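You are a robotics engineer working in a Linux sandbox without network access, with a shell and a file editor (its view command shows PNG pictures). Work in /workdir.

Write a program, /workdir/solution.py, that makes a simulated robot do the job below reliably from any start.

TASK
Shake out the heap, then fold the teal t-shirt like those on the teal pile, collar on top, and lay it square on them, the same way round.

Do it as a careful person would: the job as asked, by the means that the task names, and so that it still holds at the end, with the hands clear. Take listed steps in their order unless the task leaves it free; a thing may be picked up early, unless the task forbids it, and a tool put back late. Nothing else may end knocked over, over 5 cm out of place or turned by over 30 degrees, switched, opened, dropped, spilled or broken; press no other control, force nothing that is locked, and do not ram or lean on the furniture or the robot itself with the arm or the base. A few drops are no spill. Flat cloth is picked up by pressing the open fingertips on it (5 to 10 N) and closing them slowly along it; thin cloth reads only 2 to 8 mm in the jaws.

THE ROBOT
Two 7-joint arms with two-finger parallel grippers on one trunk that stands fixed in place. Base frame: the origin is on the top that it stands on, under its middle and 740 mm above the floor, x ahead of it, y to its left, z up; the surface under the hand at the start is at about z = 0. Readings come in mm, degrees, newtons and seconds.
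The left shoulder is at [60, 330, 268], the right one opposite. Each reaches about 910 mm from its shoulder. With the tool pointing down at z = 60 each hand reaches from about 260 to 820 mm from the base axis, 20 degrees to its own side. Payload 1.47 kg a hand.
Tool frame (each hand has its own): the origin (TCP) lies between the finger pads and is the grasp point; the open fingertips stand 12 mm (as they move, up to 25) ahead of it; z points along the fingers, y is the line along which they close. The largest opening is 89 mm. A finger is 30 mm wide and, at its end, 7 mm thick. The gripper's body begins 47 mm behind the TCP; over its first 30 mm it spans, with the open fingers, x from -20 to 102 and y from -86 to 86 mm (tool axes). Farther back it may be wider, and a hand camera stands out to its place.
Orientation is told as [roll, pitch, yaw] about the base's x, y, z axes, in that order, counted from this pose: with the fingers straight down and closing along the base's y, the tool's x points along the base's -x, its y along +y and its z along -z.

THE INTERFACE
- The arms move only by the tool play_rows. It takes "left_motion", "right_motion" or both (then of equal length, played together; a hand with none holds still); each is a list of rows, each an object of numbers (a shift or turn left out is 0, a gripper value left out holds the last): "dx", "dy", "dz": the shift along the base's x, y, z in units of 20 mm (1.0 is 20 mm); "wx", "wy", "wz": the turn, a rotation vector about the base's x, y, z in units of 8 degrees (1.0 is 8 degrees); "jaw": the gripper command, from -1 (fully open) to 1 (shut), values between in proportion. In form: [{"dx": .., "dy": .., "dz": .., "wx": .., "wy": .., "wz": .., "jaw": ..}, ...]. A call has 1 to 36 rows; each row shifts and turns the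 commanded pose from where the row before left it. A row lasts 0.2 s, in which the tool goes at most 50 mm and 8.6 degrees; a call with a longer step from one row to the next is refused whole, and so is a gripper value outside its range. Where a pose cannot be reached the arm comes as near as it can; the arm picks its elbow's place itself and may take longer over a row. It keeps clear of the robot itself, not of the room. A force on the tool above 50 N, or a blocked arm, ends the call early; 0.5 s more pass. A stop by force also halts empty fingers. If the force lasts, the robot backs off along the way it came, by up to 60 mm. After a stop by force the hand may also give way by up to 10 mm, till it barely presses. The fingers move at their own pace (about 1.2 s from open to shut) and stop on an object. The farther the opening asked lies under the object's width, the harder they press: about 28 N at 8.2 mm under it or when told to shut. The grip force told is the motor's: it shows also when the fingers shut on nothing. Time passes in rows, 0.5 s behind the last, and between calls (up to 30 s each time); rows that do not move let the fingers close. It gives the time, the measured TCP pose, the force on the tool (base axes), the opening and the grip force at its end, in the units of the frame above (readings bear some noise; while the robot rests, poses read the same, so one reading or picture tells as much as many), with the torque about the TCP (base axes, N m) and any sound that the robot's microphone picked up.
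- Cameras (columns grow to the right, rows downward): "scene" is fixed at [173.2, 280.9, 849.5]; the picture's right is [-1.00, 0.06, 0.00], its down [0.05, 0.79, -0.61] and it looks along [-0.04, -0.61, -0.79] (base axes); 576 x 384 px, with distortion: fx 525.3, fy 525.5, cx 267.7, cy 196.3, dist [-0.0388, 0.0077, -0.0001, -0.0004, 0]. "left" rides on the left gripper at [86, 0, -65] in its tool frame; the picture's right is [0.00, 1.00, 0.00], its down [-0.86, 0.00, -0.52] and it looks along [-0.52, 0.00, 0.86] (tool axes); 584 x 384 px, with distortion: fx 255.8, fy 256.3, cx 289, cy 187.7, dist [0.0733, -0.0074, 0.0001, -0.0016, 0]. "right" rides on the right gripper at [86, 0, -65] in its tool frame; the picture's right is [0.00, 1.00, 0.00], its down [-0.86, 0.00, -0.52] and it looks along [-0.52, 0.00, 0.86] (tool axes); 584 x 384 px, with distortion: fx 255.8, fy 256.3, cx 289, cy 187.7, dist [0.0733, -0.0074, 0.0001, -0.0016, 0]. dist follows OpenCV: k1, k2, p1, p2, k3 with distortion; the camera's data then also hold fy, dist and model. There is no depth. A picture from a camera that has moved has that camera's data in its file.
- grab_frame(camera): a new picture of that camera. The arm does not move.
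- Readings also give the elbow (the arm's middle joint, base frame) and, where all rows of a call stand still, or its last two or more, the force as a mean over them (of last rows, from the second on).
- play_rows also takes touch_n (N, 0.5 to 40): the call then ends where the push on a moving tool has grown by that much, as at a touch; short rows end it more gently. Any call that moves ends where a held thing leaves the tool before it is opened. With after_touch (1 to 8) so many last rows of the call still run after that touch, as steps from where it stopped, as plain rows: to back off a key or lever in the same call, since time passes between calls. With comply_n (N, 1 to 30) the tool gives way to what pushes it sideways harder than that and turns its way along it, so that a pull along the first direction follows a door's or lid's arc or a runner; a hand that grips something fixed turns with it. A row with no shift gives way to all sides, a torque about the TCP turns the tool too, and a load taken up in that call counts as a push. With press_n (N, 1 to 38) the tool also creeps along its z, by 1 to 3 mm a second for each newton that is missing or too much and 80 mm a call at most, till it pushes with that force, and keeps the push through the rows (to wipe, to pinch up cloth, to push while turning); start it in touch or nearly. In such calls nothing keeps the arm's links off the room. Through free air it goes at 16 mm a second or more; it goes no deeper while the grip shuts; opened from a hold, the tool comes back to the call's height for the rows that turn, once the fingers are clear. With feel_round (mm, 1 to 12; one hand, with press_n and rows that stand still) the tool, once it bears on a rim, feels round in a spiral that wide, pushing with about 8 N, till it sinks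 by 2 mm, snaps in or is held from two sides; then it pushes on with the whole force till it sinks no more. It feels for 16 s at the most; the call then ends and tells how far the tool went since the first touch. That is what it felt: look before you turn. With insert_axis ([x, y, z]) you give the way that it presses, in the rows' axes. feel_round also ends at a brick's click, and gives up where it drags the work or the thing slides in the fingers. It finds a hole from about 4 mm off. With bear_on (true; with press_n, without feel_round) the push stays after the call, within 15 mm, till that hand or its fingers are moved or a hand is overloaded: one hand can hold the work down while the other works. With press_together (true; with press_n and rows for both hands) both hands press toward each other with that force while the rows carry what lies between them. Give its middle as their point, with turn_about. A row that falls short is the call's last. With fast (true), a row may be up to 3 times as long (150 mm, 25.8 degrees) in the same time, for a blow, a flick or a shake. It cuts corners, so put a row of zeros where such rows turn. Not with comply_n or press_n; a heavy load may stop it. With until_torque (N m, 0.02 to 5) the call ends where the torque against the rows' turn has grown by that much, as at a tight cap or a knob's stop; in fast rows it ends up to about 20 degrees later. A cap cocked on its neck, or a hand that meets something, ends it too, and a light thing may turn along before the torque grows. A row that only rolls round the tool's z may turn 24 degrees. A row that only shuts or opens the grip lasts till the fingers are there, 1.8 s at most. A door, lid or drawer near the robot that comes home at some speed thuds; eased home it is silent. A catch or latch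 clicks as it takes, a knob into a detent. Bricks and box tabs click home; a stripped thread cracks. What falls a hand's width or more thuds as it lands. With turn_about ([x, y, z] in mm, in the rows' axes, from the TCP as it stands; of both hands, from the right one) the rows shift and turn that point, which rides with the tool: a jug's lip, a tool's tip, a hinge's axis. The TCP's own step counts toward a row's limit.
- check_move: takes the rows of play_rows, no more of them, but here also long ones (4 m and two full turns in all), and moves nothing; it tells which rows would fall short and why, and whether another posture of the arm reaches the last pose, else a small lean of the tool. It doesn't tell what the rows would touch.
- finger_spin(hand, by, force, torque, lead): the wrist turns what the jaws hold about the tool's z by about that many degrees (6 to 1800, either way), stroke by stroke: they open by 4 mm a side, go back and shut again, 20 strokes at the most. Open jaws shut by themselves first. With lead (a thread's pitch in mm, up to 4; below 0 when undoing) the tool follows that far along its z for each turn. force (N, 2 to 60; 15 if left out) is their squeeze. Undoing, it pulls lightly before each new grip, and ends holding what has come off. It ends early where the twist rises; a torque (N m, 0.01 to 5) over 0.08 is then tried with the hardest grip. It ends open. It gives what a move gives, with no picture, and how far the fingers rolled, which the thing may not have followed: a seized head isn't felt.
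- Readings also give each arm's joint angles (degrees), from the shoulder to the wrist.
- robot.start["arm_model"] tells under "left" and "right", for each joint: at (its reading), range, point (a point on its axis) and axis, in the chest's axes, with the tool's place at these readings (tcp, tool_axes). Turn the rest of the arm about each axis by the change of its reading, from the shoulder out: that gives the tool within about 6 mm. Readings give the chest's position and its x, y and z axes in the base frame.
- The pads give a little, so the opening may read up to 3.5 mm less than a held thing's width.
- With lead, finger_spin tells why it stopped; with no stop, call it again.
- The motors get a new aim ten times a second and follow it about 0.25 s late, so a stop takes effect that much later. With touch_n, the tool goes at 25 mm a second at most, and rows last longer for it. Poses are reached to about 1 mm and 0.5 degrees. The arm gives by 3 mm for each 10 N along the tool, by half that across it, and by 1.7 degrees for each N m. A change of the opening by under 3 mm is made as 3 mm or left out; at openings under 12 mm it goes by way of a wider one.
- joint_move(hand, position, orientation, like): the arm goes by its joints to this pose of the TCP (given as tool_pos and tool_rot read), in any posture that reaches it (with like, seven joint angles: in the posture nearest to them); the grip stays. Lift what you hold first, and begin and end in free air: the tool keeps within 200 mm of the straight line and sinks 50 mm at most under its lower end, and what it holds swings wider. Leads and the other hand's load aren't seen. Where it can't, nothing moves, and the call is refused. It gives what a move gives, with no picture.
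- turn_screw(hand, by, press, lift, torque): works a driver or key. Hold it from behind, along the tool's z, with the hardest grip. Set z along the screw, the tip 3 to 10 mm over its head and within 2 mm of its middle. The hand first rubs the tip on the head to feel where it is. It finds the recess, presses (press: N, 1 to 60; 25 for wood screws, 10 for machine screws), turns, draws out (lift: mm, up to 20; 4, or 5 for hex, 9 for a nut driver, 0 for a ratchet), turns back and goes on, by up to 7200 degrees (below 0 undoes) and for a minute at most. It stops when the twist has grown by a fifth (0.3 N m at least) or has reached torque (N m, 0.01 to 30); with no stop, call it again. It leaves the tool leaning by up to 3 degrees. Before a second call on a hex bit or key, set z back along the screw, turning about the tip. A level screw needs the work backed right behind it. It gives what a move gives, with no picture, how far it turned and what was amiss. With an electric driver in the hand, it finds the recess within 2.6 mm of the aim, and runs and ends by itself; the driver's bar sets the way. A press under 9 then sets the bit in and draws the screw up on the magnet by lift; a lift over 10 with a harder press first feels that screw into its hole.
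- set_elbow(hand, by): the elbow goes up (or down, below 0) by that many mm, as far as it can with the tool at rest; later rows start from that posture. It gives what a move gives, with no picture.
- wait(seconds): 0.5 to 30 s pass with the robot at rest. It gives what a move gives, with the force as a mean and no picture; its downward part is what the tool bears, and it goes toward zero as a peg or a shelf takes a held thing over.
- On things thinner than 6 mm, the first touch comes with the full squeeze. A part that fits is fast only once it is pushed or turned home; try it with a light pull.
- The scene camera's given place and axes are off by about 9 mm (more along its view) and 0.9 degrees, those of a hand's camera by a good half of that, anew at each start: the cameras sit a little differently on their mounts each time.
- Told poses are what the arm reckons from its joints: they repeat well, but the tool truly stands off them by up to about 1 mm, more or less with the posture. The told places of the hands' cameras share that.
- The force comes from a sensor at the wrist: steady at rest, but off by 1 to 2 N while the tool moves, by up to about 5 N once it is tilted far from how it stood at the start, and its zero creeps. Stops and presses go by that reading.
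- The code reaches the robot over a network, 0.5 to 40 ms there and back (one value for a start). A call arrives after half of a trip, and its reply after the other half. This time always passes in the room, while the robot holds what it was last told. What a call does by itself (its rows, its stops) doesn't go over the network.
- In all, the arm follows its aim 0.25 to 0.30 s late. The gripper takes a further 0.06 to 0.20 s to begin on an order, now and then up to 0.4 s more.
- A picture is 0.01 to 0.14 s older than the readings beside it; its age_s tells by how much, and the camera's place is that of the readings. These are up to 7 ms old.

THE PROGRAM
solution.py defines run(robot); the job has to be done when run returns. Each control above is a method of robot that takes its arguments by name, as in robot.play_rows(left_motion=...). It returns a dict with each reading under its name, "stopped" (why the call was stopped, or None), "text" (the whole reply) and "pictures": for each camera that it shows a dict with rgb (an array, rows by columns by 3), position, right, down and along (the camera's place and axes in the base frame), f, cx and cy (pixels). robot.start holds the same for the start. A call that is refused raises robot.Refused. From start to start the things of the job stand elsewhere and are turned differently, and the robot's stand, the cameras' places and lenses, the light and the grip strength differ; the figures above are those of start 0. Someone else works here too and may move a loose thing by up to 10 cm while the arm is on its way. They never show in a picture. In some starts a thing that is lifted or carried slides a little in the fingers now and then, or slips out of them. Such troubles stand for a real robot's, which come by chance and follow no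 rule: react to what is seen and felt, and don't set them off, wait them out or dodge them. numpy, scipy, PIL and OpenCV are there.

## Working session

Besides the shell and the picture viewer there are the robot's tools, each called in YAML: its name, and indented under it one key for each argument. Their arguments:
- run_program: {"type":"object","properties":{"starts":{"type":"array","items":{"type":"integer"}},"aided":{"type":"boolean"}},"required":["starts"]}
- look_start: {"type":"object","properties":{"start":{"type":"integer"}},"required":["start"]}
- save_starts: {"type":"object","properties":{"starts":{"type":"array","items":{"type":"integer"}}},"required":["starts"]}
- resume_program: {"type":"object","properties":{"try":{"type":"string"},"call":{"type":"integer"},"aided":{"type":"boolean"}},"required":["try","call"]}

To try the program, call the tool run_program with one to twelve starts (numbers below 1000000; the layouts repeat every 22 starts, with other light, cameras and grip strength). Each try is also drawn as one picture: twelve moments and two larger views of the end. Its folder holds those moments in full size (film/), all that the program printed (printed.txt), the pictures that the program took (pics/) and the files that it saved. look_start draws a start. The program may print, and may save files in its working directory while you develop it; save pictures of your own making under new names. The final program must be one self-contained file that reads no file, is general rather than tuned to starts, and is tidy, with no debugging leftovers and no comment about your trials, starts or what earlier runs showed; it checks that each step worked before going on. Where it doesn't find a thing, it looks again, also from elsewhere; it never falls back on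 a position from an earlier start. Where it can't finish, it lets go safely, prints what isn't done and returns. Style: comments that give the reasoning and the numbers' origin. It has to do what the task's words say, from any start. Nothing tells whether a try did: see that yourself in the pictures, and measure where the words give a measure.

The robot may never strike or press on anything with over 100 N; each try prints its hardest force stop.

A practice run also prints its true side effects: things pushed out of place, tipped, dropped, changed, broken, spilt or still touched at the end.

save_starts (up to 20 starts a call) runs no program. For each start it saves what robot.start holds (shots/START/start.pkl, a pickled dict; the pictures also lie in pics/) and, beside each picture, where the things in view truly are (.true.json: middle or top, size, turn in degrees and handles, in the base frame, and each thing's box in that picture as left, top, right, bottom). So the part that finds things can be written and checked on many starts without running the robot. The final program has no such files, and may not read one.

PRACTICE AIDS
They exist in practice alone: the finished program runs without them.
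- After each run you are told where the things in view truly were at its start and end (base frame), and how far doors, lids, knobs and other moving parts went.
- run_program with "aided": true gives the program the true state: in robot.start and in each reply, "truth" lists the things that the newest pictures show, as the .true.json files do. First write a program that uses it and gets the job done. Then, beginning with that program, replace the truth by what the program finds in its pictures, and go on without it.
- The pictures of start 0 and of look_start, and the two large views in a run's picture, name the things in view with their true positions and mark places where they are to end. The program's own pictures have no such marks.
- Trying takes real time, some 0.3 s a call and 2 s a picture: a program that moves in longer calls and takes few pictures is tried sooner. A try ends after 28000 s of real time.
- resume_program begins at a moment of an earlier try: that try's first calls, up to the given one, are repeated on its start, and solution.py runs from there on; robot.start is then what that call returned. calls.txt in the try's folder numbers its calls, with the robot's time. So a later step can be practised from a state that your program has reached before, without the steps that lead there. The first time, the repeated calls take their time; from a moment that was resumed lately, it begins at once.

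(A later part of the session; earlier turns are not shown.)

run_program:
  starts: [0,1,10,18,21,5,22,23,32,40,43,13]
  aided: true

```text
start 0: the program ran to its end; ended at 83 s after 32 calls; force stops 0; side effects: none; picture: runs/027_start0/film.png
truly, at the start (base frame, mm): teal t-shirt middle [170.0, -102.0, 35.0], its own corners (two of the hem, then the upper outer ends) [[195.0, -163.0, 1.0], [147.0, -112.0, 1.0], [180.0, 5.0, 1.0], [209.0, -78.0, 1.0]], the middle of its top edge [191.0, -87.0, 77.0], 17% lying open; towel middle [387.0, 22.0, 27.0], its own corners [[327.0, 22.0, 1.0], [389.0, -48.0, 19.0], [324.0, 0.0, 50.0], [393.0, 145.0, 1.0]], 22% lying open; winder leaflet middle [585.0, -193.0, 133.0], turned -90.0 degrees; box leaflet middle [585.0, 257.0, 133.0], turned -90.0 degrees; folded teal t-shirt middle [84.0, -526.0, 31.0], turned -84.0 degrees; folded teal t-shirt middle [96.0, -517.0, 10.0], turned -86.0 degrees
truly, at the end (base frame, mm): teal t-shirt middle [170.0, -102.0, 35.0], its own corners (two of the hem, then the upper outer ends) [[195.0, -163.0, 1.0], [147.0, -112.0, 1.0], [180.0, 5.0, 1.0], [209.0, -78.0, 1.0]], the middle of its top edge [191.0, -87.0, 77.0], 17% lying open; towel middle [387.0, 22.0, 27.0], its own corners [[327.0, 22.0, 1.0], [389.0, -48.0, 19.0], [324.0, 0.0, 50.0], [393.0, 145.0, 1.0]], 22% lying open; winder leaflet middle [585.0, -193.0, 133.0], turned -90.0 degrees; folded teal t-shirt middle [89.0, -533.0, 31.0], turned -83.0 degrees; folded teal t-shirt middle [100.0, -523.0, 10.0], turned -86.0 degrees; box leaflet middle [585.0, 257.0, 133.0], turned -90.0 degrees
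11 10 1
home [84.0, -526.0] 6.0 [12.  9.] -2.0
    [ 0.1 -5.2 10.9] None
out [283.0, -403.0] 4.0 [10.  7.] -3.0
    [ 4.9  0.1 11.9] None
back [85.0, -531.0] 7.0 [12. 10.] -3.0
    [ 0.5 -4.8 10.1] None
out [287.0, -407.0] 4.0 [11.  7.] -3.0
    [ 4.6 -0.2 10.2] None
back [89.0, -533.0] 7.0 [11. 10.] -3.0

start 1: the program ran to its end; ended at 71 s after 32 calls; force stops 0; side effects: none; picture: runs/027_start1/film.png
truly, at the start (base frame, mm): teal t-shirt middle [170.0, -102.0, 35.0], its own corners (two of the hem, then the upper outer ends) [[194.0, -163.0, 1.0], [147.0, -112.0, 1.0], [180.0, 5.0, 1.0], [209.0, -78.0, 1.0]], the middle of its top edge [191.0, -87.0, 77.0], 17% lying open; folded teal t-shirt middle [247.0, -537.0, 31.0], turned -95.0 degrees; towel middle [387.0, 21.0, 27.0], its own corners [[327.0, 22.0, 1.0], [389.0, -48.0, 19.0], [324.0, 0.0, 50.0], [393.0, 145.0, 1.0]], 22% lying open; folded teal t-shirt middle [256.0, -538.0, 10.0], turned -97.0 degrees; winder leaflet middle [585.0, -193.0, 133.0], turned -90.0 degrees
truly, at the end (base frame, mm): teal t-shirt middle [170.0, -102.0, 35.0], its own corners (two of the hem, then the upper outer ends) [[194.0, -163.0, 1.0], [147.0, -112.0, 1.0], [180.0, 5.0, 1.0], [209.0, -78.0, 1.0]], the middle of its top edge [191.0, -87.0, 77.0], 17% lying open; folded teal t-shirt middle [255.0, -543.0, 31.0], turned -94.0 degrees; towel middle [387.0, 21.0, 27.0], its own corners [[327.0, 22.0, 1.0], [389.0, -48.0, 19.0], [324.0, 0.0, 50.0], [393.0, 145.0, 1.0]], 22% lying open; folded teal t-shirt middle [264.0, -544.0, 10.0], turned -97.0 degrees; winder leaflet middle [585.0, -193.0, 133.0], turned -90.0 degrees
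11 10 1
home [247.0, -537.0] -5.0 [ 9. -1.] -2.0
    [ 0.1 -4.2 10.4] None
out [303.0, -406.0] 2.0 [9. 5.] -3.0
    [ 5.1  1.3 10.6] None
back [250.0, -541.0] -4.0 [ 9. -1.] -3.0
    [-0.1 -5.  10.7] None
out [310.0, -409.0] 2.0 [8. 5.] -3.0
    [ 5.1  1.1 10.3] None
back [255.0, -543.0] -4.0 [ 9. -1.] -3.0

start 10: the program ran to its end; ended at 80 s after 32 calls; force stops 0; side effects: none; picture: runs/027_start10/film.png
truly, at the start (base frame, mm): teal t-shirt middle [120.0, -152.0, 35.0], its own corners (two of the hem, then the upper outer ends) [[145.0, -213.0, 1.0], [97.0, -162.0, 1.0], [130.0, -45.0, 1.0], [159.0, -128.0, 1.0]], the middle of its top edge [141.0, -137.0, 77.0], 17% lying open; winder leaflet middle [535.0, -243.0, 133.0], turned -90.0 degrees; towel middle [337.0, -28.0, 27.0], its own corners [[277.0, -28.0, 1.0], [339.0, -98.0, 19.0], [274.0, -50.0, 50.0], [343.0, 95.0, 1.0]], 22% lying open; folded teal t-shirt middle [109.0, -548.0, 31.0], turned -116.0 degrees; folded teal t-shirt middle [119.0, -544.0, 10.0], turned -119.0 degrees; box leaflet middle [535.0, 207.0, 133.0], turned -90.0 degrees
truly, at the end (base frame, mm): teal t-shirt middle [120.0, -152.0, 35.0], its own corners (two of the hem, then the upper outer ends) [[145.0, -213.0, 1.0], [97.0, -162.0, 1.0], [130.0, -45.0, 1.0], [159.0, -128.0, 1.0]], the middle of its top edge [141.0, -137.0, 77.0], 17% lying open; towel middle [337.0, -28.0, 27.0], its own corners [[277.0, -28.0, 1.0], [339.0, -98.0, 19.0], [274.0, -50.0, 50.0], [343.0, 95.0, 1.0]], 22% lying open; folded teal t-shirt middle [111.0, -559.0, 31.0], turned -115.0 degrees; folded teal t-shirt middle [120.0, -554.0, 10.0], turned -118.0 degrees; winder leaflet middle [535.0, -243.0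, 133.0], turned -90.0 degrees; box leaflet middle [535.0, 207.0, 133.0], turned -90.0 degrees
11 10 1
home [109.0, -548.0] -26.0 [10.  4.] -3.0
    [ 0.6 -5.3 10.6] None
out [277.0, -408.0] 1.0 [8. 4.] -3.0
    [ 5.3  0.3 12.2] None
back [108.0, -553.0] -25.0 [10.  4.] -3.0
    [ 0.1 -4.8 10.8] None
out [282.0, -412.0] 1.0 [8. 4.] -3.0
    [ 5.4  1.6 12.1] None
back [111.0, -559.0] -25.0 [9. 5.] -3.0

start 18: the program ran to its end; ended at 72 s after 32 calls; force stops 0; side effects: none; picture: runs/027_start18/film.png
truly, at the start (base frame, mm): teal t-shirt middle [220.0, -152.0, 35.0], its own corners (two of the hem, then the upper outer ends) [[244.0, -213.0, 1.0], [197.0, -162.0, 1.0], [230.0, -45.0, 1.0], [259.0, -128.0, 1.0]], the middle of its top edge [241.0, -137.0, 77.0], 17% lying open; folded teal t-shirt middle [238.0, -542.0, 31.0], turned -120.0 degrees; folded teal t-shirt middle [248.0, -539.0, 10.0], turned -123.0 degrees; towel middle [437.0, -29.0, 27.0], its own corners [[377.0, -28.0, 1.0], [439.0, -98.0, 19.0], [374.0, -50.0, 50.0], [443.0, 95.0, 1.0]], 22% lying open; winder leaflet middle [635.0, -243.0, 133.0], turned -90.0 degrees
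truly, at the end (base frame, mm): teal t-shirt middle [220.0, -152.0, 35.0], its own corners (two of the hem, then the upper outer ends) [[244.0, -213.0, 1.0], [197.0, -162.0, 1.0], [230.0, -45.0, 1.0], [259.0, -128.0, 1.0]], the middle of its top edge [241.0, -137.0, 77.0], 17% lying open; towel middle [437.0, -29.0, 27.0], its own corners [[377.0, -28.0, 1.0], [439.0, -98.0, 19.0], [374.0, -50.0, 50.0], [443.0, 95.0, 1.0]], 22% lying open; folded teal t-shirt middle [241.0, -551.0, 31.0], turned -121.0 degrees; folded teal t-shirt middle [250.0, -549.0, 10.0], turned -124.0 degrees; winder leaflet middle [635.0, -243.0, 133.0], turned -90.0 degrees
11 10 1
home [238.0, -542.0] -30.0 [10.  3.] -3.0
    [-0.8 -3.2 10.7] None
out [300.0, -405.0] 2.0 [9. 6.] -2.0
    [ 4.2  1.9 11.8] None
back [239.0, -546.0] -30.0 [10.  3.] -3.0
    [-0.7 -4.1 11.5] None
out [305.0, -406.0] 2.0 [9. 5.] -2.0
    [ 3.6  1.3 11.2] None
back [241.0, -551.0] -31.0 [9. 2.] -3.0

start 21: the program ran to its end; ended at 67 s after 32 calls; force stops 0; side effects: none; picture: runs/027_start21/film.png
truly, at the start (base frame, mm): teal t-shirt middle [202.0, -41.0, 36.0], its own corners (two of the hem, then the upper outer ends) [[277.0, -45.0, 2.0], [190.0, -62.0, 20.0], [186.0, 60.0, 1.0], [256.0, -118.0, 1.0]], the middle of its top edge [109.0, 7.0, 3.0], 17% lying open; towel middle [437.0, 72.0, 27.0], its own corners [[377.0, 72.0, 1.0], [439.0, 2.0, 19.0], [374.0, 50.0, 50.0], [443.0, 195.0, 1.0]], 22% lying open; folded teal t-shirt middle [287.0, -464.0, 31.0], turned -69.0 degrees; folded teal t-shirt middle [295.0, -453.0, 10.0], turned -72.0 degrees; winder leaflet middle [635.0, -143.0, 133.0], turned -90.0 degrees; box leaflet middle [635.0, 307.0, 133.0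], turned -90.0 degrees
truly, at the end (base frame, mm): teal t-shirt middle [202.0, -41.0, 36.0], its own corners (two of the hem, then the upper outer ends) [[277.0, -45.0, 2.0], [190.0, -62.0, 20.0], [186.0, 60.0, 1.0], [256.0, -118.0, 1.0]], the middle of its top edge [109.0, 7.0, 3.0], 17% lying open; folded teal t-shirt middle [299.0, -464.0, 31.0], turned -69.0 degrees; towel middle [437.0, 72.0, 27.0], its own corners [[377.0, 72.0, 1.0], [439.0, 2.0, 19.0], [374.0, 50.0, 50.0], [443.0, 195.0, 1.0]], 22% lying open; folded teal t-shirt middle [307.0, -453.0, 10.0], turned -72.0 degrees; box leaflet middle [635.0, 307.0, 133.0], turned -90.0 degrees; winder leaflet middle [635.0, -143.0, 133.0], turned -90.0 degrees
11 10 1
home [287.0, -464.0] 21.0 [ 8. 11.] -3.0
    [ 0.2 -3.9 10.8] None
out [295.0, -348.0] 1.0 [8. 4.] -3.0
    [2.5 4.2 9.9] None
back [292.0, -463.0] 21.0 [ 9. 11.] -3.0
    [ 1.6 -3.8 11. ] None
out [301.0, -351.0] 1.0 [8. 3.] -3.0
    [ 2.8  4.  10.5] None
back [299.0, -464.0] 21.0 [ 8. 11.] -3.0

start 5: the program ran to its end; ended at 71 s after 32 calls; force stops 0; side effects: none; picture: runs/027_start5/film.png
truly, at the start (base frame, mm): teal t-shirt middle [192.0, -15.0, 35.0], its own corners (two of the hem, then the upper outer ends) [[167.0, 45.0, 1.0], [215.0, -6.0, 1.0], [182.0, -123.0, 1.0], [153.0, -39.0, 1.0]], the middle of its top edge [171.0, -31.0, 77.0], 17% lying open; towel middle [437.0, 72.0, 27.0], its own corners [[377.0, 72.0, 1.0], [439.0, 2.0, 19.0], [374.0, 50.0, 50.0], [443.0, 195.0, 1.0]], 22% lying open; winder leaflet middle [635.0, -143.0, 133.0], turned -90.0 degrees; folded teal t-shirt middle [280.0, -420.0, 31.0], turned -66.0 degrees; folded teal t-shirt middle [288.0, -411.0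, 10.0], turned -68.0 degrees; box leaflet middle [635.0, 307.0, 133.0], turned -90.0 degrees
truly, at the end (base frame, mm): teal t-shirt middle [192.0, -15.0, 35.0], its own corners (two of the hem, then the upper outer ends) [[167.0, 45.0, 1.0], [215.0, -6.0, 1.0], [182.0, -123.0, 1.0], [153.0, -39.0, 1.0]], the middle of its top edge [171.0, -31.0, 77.0], 17% lying open; towel middle [437.0, 72.0, 27.0], its own corners [[377.0, 72.0, 1.0], [439.0, 2.0, 19.0], [374.0, 50.0, 50.0], [443.0, 195.0, 1.0]], 22% lying open; folded teal t-shirt middle [292.0, -416.0, 31.0], turned -67.0 degrees; folded teal t-shirt middle [300.0, -406.0, 10.0], turned -70.0 degrees; box leaflet middle [635.0, 307.0, 133.0], turned -90.0 degrees
11 7 1
home [280.0, -420.0] 24.0 [8. 9.] -2.0
    [ 0.7 -3.9 11.5] None
out [309.0, -306.0] 1.0 [8. 4.] -2.0
    [ 4.4  2.  10.3] None
back [286.0, -417.0] 24.0 [7. 9.] -3.0
    [ 0.9 -5.1 11.1] None
out [317.0, -305.0] -1.0 [8. 2.] -2.0
    [ 4.7  2.4 10.4] None
back [292.0, -416.0] 23.0 [ 8. 10.] -3.0

start 22: the program ran to its end; ended at 84 s after 32 calls; force stops 0; side effects: none; picture: runs/027_start22/film.png
truly, at the start (base frame, mm): teal t-shirt middle [170.0, -102.0, 35.0], its own corners (two of the hem, then the upper outer ends) [[194.0, -163.0, 1.0], [147.0, -112.0, 1.0], [180.0, 5.0, 1.0], [209.0, -78.0, 1.0]], the middle of its top edge [191.0, -87.0, 77.0], 17% lying open; towel middle [387.0, 21.0, 27.0], its own corners [[327.0, 22.0, 1.0], [389.0, -48.0, 19.0], [324.0, 0.0, 50.0], [393.0, 145.0, 1.0]], 22% lying open; winder leaflet middle [585.0, -193.0, 133.0], turned -90.0 degrees; box leaflet middle [585.0, 257.0, 133.0], turned -90.0 degrees; folded teal t-shirt middle [84.0, -526.0, 31.0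], turned -84.0 degrees; folded teal t-shirt middle [96.0, -517.0, 10.0], turned -86.0 degrees
truly, at the end (base frame, mm): teal t-shirt middle [170.0, -102.0, 35.0], its own corners (two of the hem, then the upper outer ends) [[194.0, -163.0, 1.0], [147.0, -112.0, 1.0], [180.0, 5.0, 1.0], [209.0, -78.0, 1.0]], the middle of its top edge [191.0, -87.0, 77.0], 17% lying open; towel middle [387.0, 21.0, 27.0], its own corners [[327.0, 22.0, 1.0], [389.0, -48.0, 19.0], [324.0, 0.0, 50.0], [393.0, 145.0, 1.0]], 22% lying open; winder leaflet middle [585.0, -193.0, 133.0], turned -90.0 degrees; folded teal t-shirt middle [88.0, -531.0, 31.0], turned -83.0 degrees; folded teal t-shirt middle [100.0, -522.0, 10.0], turned -86.0 degrees; box leaflet middle [585.0, 257.0, 133.0], turned -90.0 degrees
11 10 0
home [84.0, -526.0] 6.0 [12.  9.] -2.0
    [ 1.3 -3.7  8.1] None
out [293.0, -399.0] 1.0 [9. 4.] -3.0
    [4.7 0.2 8.3] None
back [85.0, -529.0] 7.0 [12.  9.] -3.0
    [ 0.3 -3.7  8.7] None
out [296.0, -400.0] 1.0 [8. 3.] -3.0
    [4.5 0.3 9.6] None
back [88.0, -531.0] 7.0 [12.  9.] -3.0

start 23: the program ran to its end; ended at 71 s after 32 calls; force stops 0; side effects: none; picture: runs/027_start23/film.png
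truly, at the start (base frame, mm): teal t-shirt middle [170.0, -102.0, 35.0], its own corners (two of the hem, then the upper outer ends) [[194.0, -163.0, 1.0], [147.0, -112.0, 1.0], [180.0, 5.0, 1.0], [209.0, -78.0, 1.0]], the middle of its top edge [191.0, -87.0, 77.0], 17% lying open; towel middle [387.0, 21.0, 27.0], its own corners [[327.0, 22.0, 1.0], [389.0, -48.0, 19.0], [324.0, 0.0, 50.0], [393.0, 145.0, 1.0]], 22% lying open; winder leaflet middle [585.0, -193.0, 133.0], turned -90.0 degrees; folded teal t-shirt middle [247.0, -537.0, 31.0], turned -95.0 degrees; folded teal t-shirt middle [256.0, -538.0, 10.0], turned -97.0 degrees
truly, at the end (base frame, mm): teal t-shirt middle [170.0, -102.0, 35.0], its own corners (two of the hem, then the upper outer ends) [[194.0, -163.0, 1.0], [147.0, -112.0, 1.0], [180.0, 5.0, 1.0], [209.0, -78.0, 1.0]], the middle of its top edge [191.0, -87.0, 77.0], 17% lying open; towel middle [387.0, 21.0, 27.0], its own corners [[327.0, 22.0, 1.0], [389.0, -48.0, 19.0], [324.0, 0.0, 50.0], [393.0, 145.0, 1.0]], 22% lying open; winder leaflet middle [585.0, -193.0, 133.0], turned -90.0 degrees; folded teal t-shirt middle [250.0, -535.0, 31.0], turned -95.0 degrees; folded teal t-shirt middle [259.0, -537.0, 10.0], turned -97.0 degrees
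11 10 0
home [247.0, -537.0] -5.0 [ 9. -1.] -2.0
    [-0.4 -4.3  9.1] None
out [290.0, -402.0] 3.0 [10.  7.] -2.0
    [ 2.6 -0.2  4.7] None
back [248.0, -534.0] -4.0 [ 8. -2.] -3.0
    [ 0.9 -2.7  7.2] None
out [294.0, -400.0] 3.0 [9. 4.] -3.0
    [4.  1.3 8.3] None
back [250.0, -535.0] -5.0 [ 9. -2.] -2.0

start 32: the program ran to its end; ended at 82 s after 32 calls; force stops 0; side effects: none; picture: runs/027_start32/film.png
truly, at the start (base frame, mm): teal t-shirt middle [120.0, -152.0, 35.0], its own corners (two of the hem, then the upper outer ends) [[144.0, -213.0, 1.0], [97.0, -162.0, 1.0], [130.0, -45.0, 1.0], [159.0, -128.0, 1.0]], the middle of its top edge [141.0, -137.0, 77.0], 17% lying open; winder leaflet middle [535.0, -243.0, 133.0], turned -90.0 degrees; towel middle [337.0, -29.0, 27.0], its own corners [[277.0, -28.0, 1.0], [339.0, -98.0, 19.0], [274.0, -50.0, 50.0], [343.0, 95.0, 1.0]], 22% lying open; folded teal t-shirt middle [109.0, -549.0, 31.0], turned -116.0 degrees; folded teal t-shirt middle [119.0, -544.0, 10.0], turned -119.0 degrees; box leaflet middle [535.0, 207.0, 133.0], turned -90.0 degrees
truly, at the end (base frame, mm): teal t-shirt middle [120.0, -152.0, 35.0], its own corners (two of the hem, then the upper outer ends) [[144.0, -213.0, 1.0], [97.0, -162.0, 1.0], [130.0, -45.0, 1.0], [159.0, -128.0, 1.0]], the middle of its top edge [141.0, -137.0, 77.0], 17% lying open; towel middle [337.0, -29.0, 27.0], its own corners [[277.0, -28.0, 1.0], [339.0, -98.0, 19.0], [274.0, -50.0, 50.0], [343.0, 95.0, 1.0]], 22% lying open; folded teal t-shirt middle [109.0, -554.0, 31.0], turned -115.0 degrees; folded teal t-shirt middle [118.0, -550.0, 10.0], turned -118.0 degrees; winder leaflet middle [535.0, -243.0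, 133.0], turned -90.0 degrees; box leaflet middle [535.0, 207.0, 133.0], turned -90.0 degrees
11 10 0
home [109.0, -549.0] -26.0 [10.  5.] -3.0
    [-0.1 -4.   7.8] None
out [277.0, -401.0] 3.0 [9. 5.] -3.0
    [ 3.2 -0.5  9.2] None
back [107.0, -552.0] -25.0 [10.  5.] -3.0
    [-0.3 -4.2  8. ] None
out [279.0, -403.0] 2.0 [9. 5.] -2.0
    [ 3.8 -0.1  9.4] None
back [109.0, -554.0] -25.0 [9. 4.] -3.0

start 40: the program ran to its end; ended at 72 s after 32 calls; force stops 0; side effects: none; picture: runs/027_start40/film.png
truly, at the start (base frame, mm): teal t-shirt middle [220.0, -152.0, 35.0], its own corners (two of the hem, then the upper outer ends) [[245.0, -213.0, 1.0], [197.0, -162.0, 1.0], [230.0, -45.0, 1.0], [259.0, -128.0, 1.0]], the middle of its top edge [241.0, -137.0, 77.0], 17% lying open; towel middle [437.0, -28.0, 27.0], its own corners [[377.0, -28.0, 1.0], [439.0, -98.0, 19.0], [374.0, -50.0, 50.0], [443.0, 95.0, 1.0]], 22% lying open; folded teal t-shirt middle [238.0, -542.0, 31.0], turned -120.0 degrees; folded teal t-shirt middle [248.0, -539.0, 10.0], turned -123.0 degrees; winder leaflet middle [635.0, -243.0, 133.0], turned -90.0 degrees; box leaflet middle [635.0, 207.0, 133.0], turned -90.0 degrees
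truly, at the end (base frame, mm): teal t-shirt middle [220.0, -152.0, 35.0], its own corners (two of the hem, then the upper outer ends) [[245.0, -213.0, 1.0], [197.0, -162.0, 1.0], [230.0, -45.0, 1.0], [259.0, -128.0, 1.0]], the middle of its top edge [241.0, -137.0, 77.0], 17% lying open; towel middle [437.0, -28.0, 27.0], its own corners [[377.0, -28.0, 1.0], [439.0, -98.0, 19.0], [374.0, -50.0, 50.0], [443.0, 95.0, 1.0]], 22% lying open; folded teal t-shirt middle [245.0, -537.0, 31.0], turned -121.0 degrees; folded teal t-shirt middle [254.0, -534.0, 10.0], turned -124.0 degrees; winder leaflet middle [635.0, -243.0, 133.0], turned -90.0 degrees; box leaflet middle [635.0, 207.0, 133.0], turned -90.0 degrees
11 10 0
home [238.0, -542.0] -30.0 [10.  3.] -3.0
    [ 0.7 -3.7  7.9] None
out [298.0, -400.0] 2.0 [8. 5.] -3.0
    [3.8 2.4 8.8] None
back [241.0, -540.0] -30.0 [10.  3.] -3.0
    [ 1.2 -2.1  5.5] None
out [301.0, -393.0] 2.0 [8. 5.] -3.0
    [4.2 2.4 9.1] None
back [245.0, -537.0] -31.0 [9. 3.] -3.0

start 43: the program ran to its end; ended at 66 s after 32 calls; force stops 0; side effects: none; picture: runs/027_start43/film.png
truly, at the start (base frame, mm): teal t-shirt middle [202.0, -41.0, 36.0], its own corners (two of the hem, then the upper outer ends) [[277.0, -45.0, 2.0], [190.0, -62.0, 20.0], [186.0, 60.0, 1.0], [256.0, -118.0, 1.0]], the middle of its top edge [109.0, 7.0, 3.0], 17% lying open; winder leaflet middle [635.0, -143.0, 133.0], turned -90.0 degrees; towel middle [437.0, 72.0, 27.0], its own corners [[377.0, 72.0, 1.0], [439.0, 2.0, 19.0], [374.0, 50.0, 50.0], [443.0, 195.0, 1.0]], 22% lying open; folded teal t-shirt middle [287.0, -464.0, 31.0], turned -69.0 degrees; folded teal t-shirt middle [295.0, -453.0, 10.0], turned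 -72.0 degrees; box leaflet middle [635.0, 307.0, 133.0], turned -90.0 degrees
truly, at the end (base frame, mm): teal t-shirt middle [202.0, -41.0, 36.0], its own corners (two of the hem, then the upper outer ends) [[277.0, -45.0, 2.0], [190.0, -62.0, 20.0], [186.0, 60.0, 1.0], [256.0, -118.0, 1.0]], the middle of its top edge [109.0, 7.0, 3.0], 17% lying open; towel middle [437.0, 72.0, 27.0], its own corners [[377.0, 72.0, 1.0], [439.0, 2.0, 19.0], [374.0, 50.0, 50.0], [443.0, 195.0, 1.0]], 22% lying open; folded teal t-shirt middle [293.0, -463.0, 31.0], turned -70.0 degrees; folded teal t-shirt middle [302.0, -451.0, 10.0], turned -73.0 degrees; box leaflet middle [635.0, 307.0, 133.0], turned -90.0 degrees; winder leaflet middle [635.0, -143.0, 133.0], turned -90.0 degrees
11 10 0
home [287.0, -464.0] 21.0 [ 8. 11.] -3.0
    [ 1.  -3.7  8.8] None
out [304.0, -351.0] 2.0 [9. 5.] -3.0
    [2.5 1.2 6.8] None
back [287.0, -464.0] 21.0 [ 8. 11.] -2.0
    [ 0.9 -3.9  7.6] None
out [309.0, -352.0] 2.0 [9. 5.] -3.0
    [3.5 1.5 6.9] None
back [293.0, -463.0] 20.0 [ 9. 12.] -3.0

start 13: the program ran to its end; ended at 79 s after 32 calls; force stops 0; side effects: none; picture: runs/027_start13/film.png
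truly, at the start (base frame, mm): teal t-shirt middle [120.0, -152.0, 35.0], its own corners (two of the hem, then the upper outer ends) [[145.0, -213.0, 1.0], [97.0, -162.0, 1.0], [130.0, -45.0, 1.0], [159.0, -128.0, 1.0]], the middle of its top edge [141.0, -137.0, 77.0], 17% lying open; folded teal t-shirt middle [101.0, -546.0, 31.0], turned -58.0 degrees; folded teal t-shirt middle [106.0, -538.0, 10.0], turned -60.0 degrees; towel middle [337.0, -28.0, 27.0], its own corners [[277.0, -28.0, 1.0], [339.0, -98.0, 19.0], [274.0, -50.0, 50.0], [343.0, 95.0, 1.0]], 22% lying open; winder leaflet middle [535.0, -243.0, 133.0], turned -90.0 degrees; box leaflet middle [535.0, 207.0, 133.0], turned -90.0 degrees
truly, at the end (base frame, mm): teal t-shirt middle [120.0, -152.0, 35.0], its own corners (two of the hem, then the upper outer ends) [[145.0, -213.0, 1.0], [97.0, -162.0, 1.0], [130.0, -45.0, 1.0], [159.0, -128.0, 1.0]], the middle of its top edge [141.0, -137.0, 77.0], 17% lying open; towel middle [337.0, -28.0, 27.0], its own corners [[277.0, -28.0, 1.0], [339.0, -98.0, 19.0], [274.0, -50.0, 50.0], [343.0, 95.0, 1.0]], 22% lying open; folded teal t-shirt middle [105.0, -546.0, 31.0], turned -56.0 degrees; folded teal t-shirt middle [110.0, -537.0, 10.0], turned -59.0 degrees; winder leaflet middle [535.0, -243.0, 133.0], turned -90.0 degrees; box leaflet middle [535.0, 207.0, 133.0], turned -90.0 degrees
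11 20 0
home [101.0, -546.0] 32.0 [5. 8.] -2.0
    [ 0.  -4.1  8. ] None
out [272.0, -400.0] 2.0 [9. 5.] -3.0
    [ 3.9 -0.1  8.6] None
back [104.0, -546.0] 33.0 [5. 9.] -3.0
    [-0.8 -4.1 10.8] None
out [273.0, -404.0] 2.0 [9. 5.] -2.0
    [4.9 0.2 9.1] None
back [105.0, -546.0] 34.0 [5. 9.] -3.0
```

```bash
cd /workdir; ls; ls dev; wc -l dev/*.py; cat dev/a_base.py
```

```text
dev
old
pics
runs
shots
solution.py
start0
__pycache__
a_base.py
after.sh
b_view.py
c_shape.py
d_cell.py
dbg.py
e_job.py
elbow.py
gaps.py
mock.py
orth.py
piles.pkl
sheetv.py
show.py
slab.py
story.py
t_cal.py
t_fit.py
t_mock.py
t_mock2.py
vis.py
  276 dev/a_base.py
  138 dev/b_view.py
  295 dev/c_shape.py
  194 dev/d_cell.py
   39 dev/dbg.py
  507 dev/e_job.py
   14 dev/elbow.py
   10 dev/gaps.py
   28 dev/mock.py
   31 dev/orth.py
   20 dev/sheetv.py
   11 dev/show.py
    5 dev/slab.py
   36 dev/story.py
   41 dev/t_cal.py
   23 dev/t_fit.py
   21 dev/t_mock.py
    5 dev/t_mock2.py
   43 dev/vis.py
 1737 total
import collections
import itertools

import cv2
import numpy as np
from scipy import ndimage as ndi
from scipy.optimize import least_squares
from scipy.spatial.transform import Rotation

HANDS = ("left", "right")
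SIDE = {"left": 1, "right": -1}
OTHER = {"left": "right", "right": "left"}
OPEN = 88.8
DOWN = np.diag([-1.0, 1.0, -1.0])
UP = np.array([0.0, 0.0, 1.0])


def note(*a):
    HOOK[0](*a)


HOOK = [lambda *a: None]


class Trouble(Exception):
    """A step didn't work; the text says which."""


def unit(v):
    v = np.asarray(v, float)
    return v / max(np.linalg.norm(v), 1e-9)


def norm(v):
    return np.linalg.norm(v, axis=-1)


def heading(v):
    return np.degrees(np.arctan2(v[1], v[0]))


def way(angle):
    return np.array([np.cos(np.radians(angle)), np.sin(np.radians(angle))])


def wrap(angle):
    return (angle + 180.0) % 360.0 - 180.0


def at(xy, z):
    return np.array([xy[0], xy[1], z], float)


def turned(rotvec):
    return Rotation.from_rotvec(rotvec, degrees=True).as_matrix()


def rotation(angle):
    c, s = way(angle)
    return np.array([[c, -s], [s, c]])


class Pose:
    """A tool pose: place, yaw about the vertical (not wrapped, so that a path knows which way the wrist
    winds) and lean, a level vector that says to where and by how many degrees the fingers swing from straight down."""

    def __init__(self, p, yaw, lean=(0.0, 0.0)):
        self.p, self.yaw, self.lean = np.array(p, float), float(yaw), np.array(lean, float)

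    def axes(self):
        return turned([self.lean[1], -self.lean[0], 0]) @ turned([0, 0, self.yaw]) @ DOWN

    def but(self, p=None, z=None, yaw=None, lean=None, by=None):
        q = Pose(self.p if p is None else p, self.yaw if yaw is None else yaw, self.lean if lean is None else lean)
        if z is not None:
            q.p[2] = z
        if by is not None:
            q.p += by
        return q

    def spun(self, yaw):
        """The same pose turned about the vertical, lean and all."""
        return Pose(self.p, yaw, rotation(yaw - self.yaw) @ self.lean)

    def back(self, distance):
        return self.but(by=-distance * self.axes()[:, 2])

    def points(self, in_tool):
        return self.p + np.asarray(in_tool, float) @ self.axes().T

    def toward(self, other, s):
        return Pose(self.p + s * (other.p - self.p), self.yaw + s * (other.yaw - self.yaw),
                    self.lean + s * (other.lean - self.lean))

    @staticmethod
    def of(p, axes, near_yaw):
        z = axes[:, 2]
        lean = unit(z[:2]) * np.degrees(np.arccos(np.clip(-z[2], -1, 1)))
        y = (turned([-lean[1], lean[0], 0]) @ axes)[:, 1]
        return Pose(p, near_yaw + wrap(heading(y) - 90 - near_yaw), lean)

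    def __repr__(self):
        return f"<{np.round(self.p)} {self.yaw:.0f} {np.round(self.lean)}>"


def jaw(gap):
    return float(np.clip(1 - 2 * gap / OPEN, -1, 1))


def row(a, b):
    turn = Rotation.from_matrix(b.axes() @ a.axes().T).as_rotvec(degrees=True)
    return dict(zip(("dx", "dy", "dz", "wx", "wy", "wz"), map(float, np.r_[(b.p - a.p) / 20, turn / 8])))


def between(paths, step, turn_step):
    """Cuts the hands' paths (lists of poses, the n-th of each at the same moment) into even steps."""
    def count(a, b):
        turn = max(np.hypot(b.yaw - a.yaw, norm(b.lean - a.lean)),
                   np.degrees(Rotation.from_matrix(b.axes() @ a.axes().T).magnitude()))
        return int(max(1, np.ceil(norm(b.p - a.p) / step), np.ceil(turn / turn_step)))

    counts = np.max([[count(a, b) for a, b in zip(p, p[1:])] for p in paths.values()], axis=0)
    return {h: p[:1] + [a.toward(b, (i + 1) / n) for a, b, n in zip(p, p[1:], counts) for i in range(n)]
            for h, p in paths.items()}


class Chain:
    """One arm's kinematics, from the model in robot.start."""

    def __init__(self, model, chest):
        self.zero = np.array(model["at"])
        self.axis = np.array([unit(a) for a in model["axis"]])
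        self.point = np.array(model["point"]) + chest
        self.tcp = np.array(model["tcp"]) + chest
        self.tool = np.array(model["tool_axes"]).T
        self.range = np.array(model["range"])
        self.foot = self.point[0, :2]

    def forward(self, q):
        turn, shift, axes, points = np.eye(3), np.zeros(3), [], []
        for a, p, r in zip(self.axis, self.point, turned(self.axis * (q - self.zero)[:, None])):
            axes.append(turn @ a)
            points.append(turn @ p + shift)
            shift, turn = shift + turn @ (p - r @ p), turn @ r
        return turn @ self.tcp + shift, turn @ self.tool, np.array(axes), np.array(points)

    def inverse(self, pose):
        """Joint angles with the elbow up and the upper arm untwisted."""
        sense = self.axis[0, 2]
        bearing = heading(pose.p[:2] - self.foot)
        q = np.array([sense * bearing, -20, 0, 120, 0, 80, -sense * wrap(pose.yaw - bearing - 180)])
        for _ in range(60):
            p, axes, spin, points = self.forward(q)
            miss = np.r_[pose.p - p, 200 * Rotation.from_matrix(pose.axes() @ axes.T).as_rotvec(), -50 * np.radians(q[2])]
            jac = np.vstack([np.cross(spin, p - points).T, 200 * spin.T, 50 * np.eye(7)[2]])
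            step = np.linalg.solve(jac.T @ jac + 50 * np.eye(7), jac.T @ miss)
            q = np.clip(q + np.degrees(step * min(1, 0.25 / np.abs(step).max())), *self.range.T)
        return q


# The hand as balls (x, y, z, radius in the tool's axes): knuckles, camera, motor, flange, wrist.
BALLS = np.array([[0, 0, -10, 25], [0, 42, -68, 34], [0, -42, -68, 34], [72, 0, -72, 34], [0, 0, -120, 52],
                  [0, 0, -190, 50], [0, 0, -265, 60.0]])


def hands_apart(a, b):
    centres = [pose.points(BALLS[:, :3]) for pose in (a, b)]
    return (norm(centres[0][:, None] - centres[1]) - BALLS[:, 3] - BALLS[:, 3:]).min()


class Arms:
    """Moves the two hands and keeps the poses that they were last told."""

    def __init__(self, robot):
        self.robot, self.reply = robot, robot.start
        chest = np.array(robot.start["chest position"])
        self.chain = {h: Chain(robot.start["arm_model"][h], chest) for h in HANDS}
        self.foot = {h: self.chain[h].foot for h in HANDS}
        self.pose = {}
        for h in HANDS:
            self.pose[h] = self.measured(h)

    def measured(self, hand):
        p = np.array(self.reply[hand + "_tool_pos"])
        axes = Rotation.from_euler("xyz", self.reply[hand + "_tool_rot"], degrees=True).as_matrix() @ DOWN
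        near = self.pose[hand].yaw if hand in self.pose else 0.0
        return Pose.of(p, axes, near)

    def gap(self, hand):
        return self.reply[hand + "_finger_gap"]

    def force(self, hand):
        return np.array(self.reply[hand + "_contact_force"])

    def play(self, rows, **options):
        self.reply = self.robot.play_rows(**{h + "_motion": r for h, r in rows.items()}, **options)
        note("play", self, len(next(iter(rows.values()))), options)
        if self.reply["stopped"] or "press_n" in options or "out of reach" in self.reply["text"]:
            self.pose.update({h: self.measured(h) for h in rows})
            return False
        return True

    def from_here(self, paths):
        return {h: [self.pose[h]] + (p if isinstance(p, list) else [p]) for h, p in paths.items()}

    def wound(self, hand, pose):
        """About how far the last joint stands from the middle of its range at a pose."""
        return pose.yaw - heading(pose.p[:2] - self.foot[hand]) - 180 * SIDE[hand]

    def can(self, paths):
        """Whether the arms reach all of these paths; None where the wrists or the hands' nearness rule them out."""
        paths = self.from_here(paths)
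        if any(abs(self.wound(h, pose)) > 170 for h, path in paths.items() for pose in path[1:]):
            note("can: wrist")
            return None
        fine = between(paths, 40, 15)
        count = len(next(iter(fine.values())))
        pairs = zip(*(fine.get(h, [self.pose[h]] * count) for h in HANDS))
        if min(hands_apart(a, b) for a, b in pairs) < min(12, hands_apart(*self.pose.values())):
            note("can: hands too near")
            return None
        long = between(paths, 400, 70)
        rows = {h + "_motion": [row(a, b) for a, b in zip(p, p[1:])][:36] for h, p in long.items()}
        try:
            text = self.robot.check_move(**rows)["text"]
        except self.robot.Refused as why:
            note("can: refused", why)
            return False
        if "short" in text:
            note("can:", text[:150])
        return "short" not in text

    def move(self, paths, gaps=None, step=45.0, **options):
        """Plays lists of poses; says whether the hands got to the end."""
        stops = between(self.from_here(paths), step, 8.0)
        rows = {h: [row(a, b) for a, b in zip(p, p[1:])] for h, p in stops.items()}
        for h, gap in (gaps or {}).items():
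            rows[h][0]["jaw"] = jaw(gap)
        total = len(next(iter(rows.values())))
        for i in range(0, total, 36):
            goals = {h: stops[h][min(i + 36, total)] for h in rows}
            self.pose.update(goals)
            if not self.play({h: r[i:i + 36] for h, r in rows.items()}, **options):
                for h in rows:
                    nearest = min(stops[h][i:i + 37], key=lambda s: norm(s.p - self.pose[h].p) + abs(wrap(s.yaw - self.pose[h].yaw)))
                    self.pose[h].yaw = nearest.yaw + wrap(self.pose[h].yaw - nearest.yaw)
                if self.reply["stopped"] or max(norm(self.pose[h].p - goals[h].p) for h in rows) > 8:
                    return False
        return True

    def go(self, paths, gaps=None, step=45.0):
        if not self.move(paths, gaps, step):
            raise Trouble("a move ended early: " + (self.reply["stopped"] or "out of reach"))

    def swing(self, hand, pose):
        """Goes by the joints into a posture with the elbow up."""
        like = self.chain[hand].inverse(pose)
        angles = Rotation.from_matrix(pose.axes() @ DOWN).as_euler("xyz", degrees=True)
        try:
            self.reply = self.robot.joint_move(hand=hand, position=pose.p.tolist(), orientation=angles.tolist(),
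                                               like=like.tolist())
        except self.robot.Refused as why:
            note("refused", hand, pose, why)
            return self.move({hand: pose})
        self.pose[hand] = pose
        self.pose[hand] = self.measured(hand)
        note("swing", self, np.round(like))
        return not self.reply["stopped"]

    def untwist(self, hand):
        """Rows let the elbow creep sideways, toward the wall; this sets it upright again."""
        if abs(self.reply[hand + "_joint angles"][2]) > 10:
            self.swing(hand, self.pose[hand])

    def fingers(self, gaps):
        self.play({h: [{"jaw": jaw(g)}] for h, g in gaps.items()})
```

```bash
cd /workdir; cat dev/b_view.py; cat solution.py
```

```text
from a_base import *

CELL = 2.0
MAP_X, MAP_Y = np.meshgrid(np.arange(-160, 700, CELL), np.arange(-800, 640, CELL), indexing="ij")


class View:
    """A picture with its camera, whose place and axes are put right by the mount's measured error."""

    def __init__(self, picture, mount=np.zeros(6)):
        self.rgb = np.asarray(picture["rgb"])
        told = np.array([picture["right"], picture["down"], picture["along"]], float)
        self.at = np.array(picture["position"], float) + mount[3:] @ told
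        self.axes = turned(mount[:3]).T @ told
        self.lens = np.array([[picture["f"], 0, picture["cx"]], [0, picture.get("fy", picture["f"]), picture["cy"]], [0, 0, 1.0]])
        self.dist = np.array(picture.get("dist", np.zeros(5)), float)
        self.smooth = cv2.GaussianBlur(self.rgb.astype(np.float32), (0, 0), 0.7)

    def pixel(self, points):
        c = (np.asarray(points, float) - self.at) @ self.axes.T
        depth = np.maximum(c[..., 2], 1e-3)
        x, y = c[..., 0] / depth, c[..., 1] / depth
        k1, k2, p1, p2, k3 = self.dist
        r2 = np.minimum(x * x + y * y, 3.0)
        grow = 1 + r2 * (k1 + r2 * (k2 + r2 * k3))
        u = x * grow + 2 * p1 * x * y + p2 * (r2 + 2 * x * x)
        v = y * grow + p1 * (r2 + 2 * y * y) + 2 * p2 * x * y
        return np.stack([u * self.lens[0, 0] + self.lens[0, 2], v * self.lens[1, 1] + self.lens[1, 2]], -1)

    def rays(self, pixels):
        """The pixels' directions in the camera's axes."""
        flat = cv2.undistortPoints(np.asarray(pixels, float).reshape(-1, 1, 2), self.lens, self.dist).reshape(-1, 2)
        return np.c_[flat, np.ones(len(flat))]

    def plan(self, z):
        """The picture as a map of the level z; black where it shows nothing."""
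        uv = self.pixel(np.dstack([MAP_X, MAP_Y, np.full(MAP_X.shape, z)])).astype(np.float32)
        return cv2.remap(self.smooth, uv[..., 0], uv[..., 1], cv2.INTER_LINEAR)


def teal(plan):
    red, green = plan[..., 0], plan[..., 1]
    return (green - red) / (green + red + 20) > 0.2


def orange(plan):
    red, green = plan[..., 0], plan[..., 1]
    return (red - green) / (green + red + 20) > 0.15


def yellow(plan):
    green, blue = plan[..., 1], plan[..., 2]
    return ((green - blue) / (green + blue + 20) > 0.2) & ~orange(plan) & ~teal(plan)


def shirts(plan):
    """Teal cloth with its print, which in places comes within a few mm of a fold."""
    cloth = teal(plan)
    print_ = yellow(plan) & ndi.binary_dilation(cloth, iterations=12)
    near_print = ndi.binary_dilation(ndi.binary_opening(print_), iterations=42)
    bridged = cv2.morphologyEx(cloth.astype(np.uint8), cv2.MORPH_CLOSE, cv2.getStructuringElement(cv2.MORPH_ELLIPSE, (31, 31)))
    return cloth | print_ | (near_print & (bridged > 0))


def cells(xy):
    return (np.asarray(xy, float) - [MAP_X[0, 0], MAP_Y[0, 0]]) / CELL


def places(mask):
    return np.c_[MAP_X[mask], MAP_Y[mask]]


def disc(centre, radius):
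    return np.hypot(MAP_X - centre[0], MAP_Y - centre[1]) < radius


def patches(mask, least):
    """The mask's connected parts of at least so many square mm, the largest first, with their holes filled."""
    labels, n = ndi.label(ndi.binary_opening(mask))
    sizes = np.bincount(labels.ravel())[1:] * CELL ** 2
    return [ndi.binary_fill_holes(labels == i + 1) for i in np.argsort(-sizes) if sizes[i] >= least]


def outline(mask):
    rings = cv2.findContours(mask.astype(np.uint8), cv2.RETR_EXTERNAL, cv2.CHAIN_APPROX_NONE)[0]
    return max(rings, key=len)[:, 0, ::-1] * CELL + [MAP_X[0, 0], MAP_Y[0, 0]]


def drawn(polygon, shape=MAP_X.shape):
    """A polygon, given in cells, as a mask."""
    canvas = np.zeros(shape, np.uint8)
    return cv2.fillPoly(canvas, [np.round(polygon[:, ::-1] * 16).astype(np.int32)], 1, shift=4) > 0


def read(field, xy):
    return ndi.map_coordinates(field.astype(np.float32, copy=False), cells(np.atleast_2d(xy)).T, order=1, mode="nearest", output=float)


def inside_by(mask):
    """Distance from a mask's edge in mm, above 0 within it."""
    mask = mask.astype(np.uint8)
    inner, outer = (cv2.distanceTransform(m, cv2.DIST_L2, 5) for m in (mask, 1 - mask))
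    return cv2.GaussianBlur(CELL * (inner - outer - (mask - np.float32(0.5))), (0, 0), 1)


def mount_error(pictures):
    """How a hand's camera is turned and shifted on its mount, and the points that its pictures share."""
    views = [View(p) for p in pictures]
    sift, marks = cv2.SIFT_create(contrastThreshold=0.02, enable_precise_upscale=True), []
    for view in views:
        grey = cv2.normalize(cv2.cvtColor(view.rgb, cv2.COLOR_RGB2GRAY), None, 0, 255, cv2.NORM_MINMAX)
        keys, looks = sift.detectAndCompute(grey, None)
        pixels = np.array([k.pt for k in keys])
        marks.append((pixels, view.rays(pixels), np.sqrt(looks / looks.sum(1, keepdims=True))))
    pairs = [(i, j, *marks[i][1][m.queryIdx], *marks[j][1][m.trainIdx])
             for i, j in itertools.combinations(range(len(views)), 2)
             for m, second in cv2.BFMatcher().knnMatch(marks[i][2], marks[j][2], k=2)
             if m.distance < 0.75 * second.distance and norm(marks[i][0][m.queryIdx] - marks[j][0][m.trainIdx]) > 6]
    pairs = np.array(pairs).reshape(-1, 8)
    first, second = pairs[:, :2].astype(int).T
    eyes, axes = np.array([v.at for v in views]), np.array([v.axes for v in views])

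    def meeting(mount):
        eye = eyes + mount[3:] @ axes
        a, b = (np.einsum("ni,nij->nj", rays @ turned(mount[:3]).T, axes[k])
                for rays, k in ((pairs[:, 2:5], first), (pairs[:, 5:], second)))
        normal, base = np.cross(a, b), eye[second] - eye[first]
        size = norm(normal) + 1e-9
        distance = (np.cross(base, b) * normal).sum(1) / size ** 2
        return (base * normal).sum(1) / size, eye[first] + distance[:, None] * a, distance, size

    mount = np.zeros(6)
    miss, _, distance, _ = meeting(mount)
    sound = (np.abs(miss) < 40) & (distance > 150) & (distance < 1000)
    for scale in (8, 2, 0.7):
        mount = least_squares(lambda m: np.r_[meeting(m)[0][sound], 2 * m[:3], 0.3 * m[3:]], mount, loss="cauchy", f_scale=scale).x
    miss, points, _, size = meeting(mount)
    return mount, points[sound & (np.abs(miss) < 1.5) & (size > 0.2)]
import sys; sys.path.insert(0,'/workdir/dev'); import dbg
from e_job import *
def show(job,tag):
    t=job.robot.grab_frame(camera='right').get('truth') or []
    t=[q for q in sorted(t,key=lambda q:-q['centre'][2]) if q['name'].startswith('folded')]
    print(tag,t[0]['centre'][:2],t[0]['yaw']+90,*([np.array(t[1]['centre'][:2])-t[0]['centre'][:2],t[1]['yaw']-t[0]['yaw']] if len(t)>1 else []))
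def slide(job,stops,N,step,ctl):
    arms=job.arms
    path=[Pose(at(b.point(35,-35),PILE_TOP+14),b.heading-180) for b in stops]
    arms.go({'right':approach(path[0])},{'right':OPEN})
    arms.play({'right':[{}]*8},press_n=N)
    st=between({'right':path},step,2)['right']
    rows=[row(a,b) for a,b in zip(st,st[1:])]
    for i in range(0,len(rows),36):
        arms.play({'right':rows[i:i+36]},**({'press_n':N} if ctl else {}))
        print('   ',arms.force('right'),arms.reply['stopped'],end='')
    print()
    arms.pose['right']=arms.measured('right')
    for _ in range(2):
        if arms.move({'right':arms.pose['right'].but(z=200)}): break
def run(robot):
    job=Job(robot); note('job',job)
    k=dbg.start_no()
    N,step,ctl={0:(11,10,1),1:(11,10,1),10:(11,10,1),18:(11,10,1),21:(11,10,1),5:(11,7,1),22:(11,10,0),23:(11,10,0),32:(11,10,0),40:(11,10,0),43:(11,10,0),13:(11,20,0)}[k]
    job.far={0:489,1:489,10:439,13:439}.get(k%22,539); job.arms.swing("right", ready("right").but(by=[0, -100, 100])); job.find_pile(); print(N,step,ctl); show(job,'home')
    home=job.pile; xm=min(300,(123+job.far)/2)
    mid=Block([xm,home.middle[1]+10],home.heading*max(0,1-(xm-home.middle[0])/150),home.size); out=Block([xm,max(-400,home.middle[1]+120)],0,home.size)
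    for _ in range(2):
        slide(job,[home,mid,out],N,step,ctl)
        job.pile=out; job.pile_view(); show(job,'out')
        slide(job,[out,mid,home],N,step,ctl)
        job.pile=home; job.pile_view(); show(job,'back')
```

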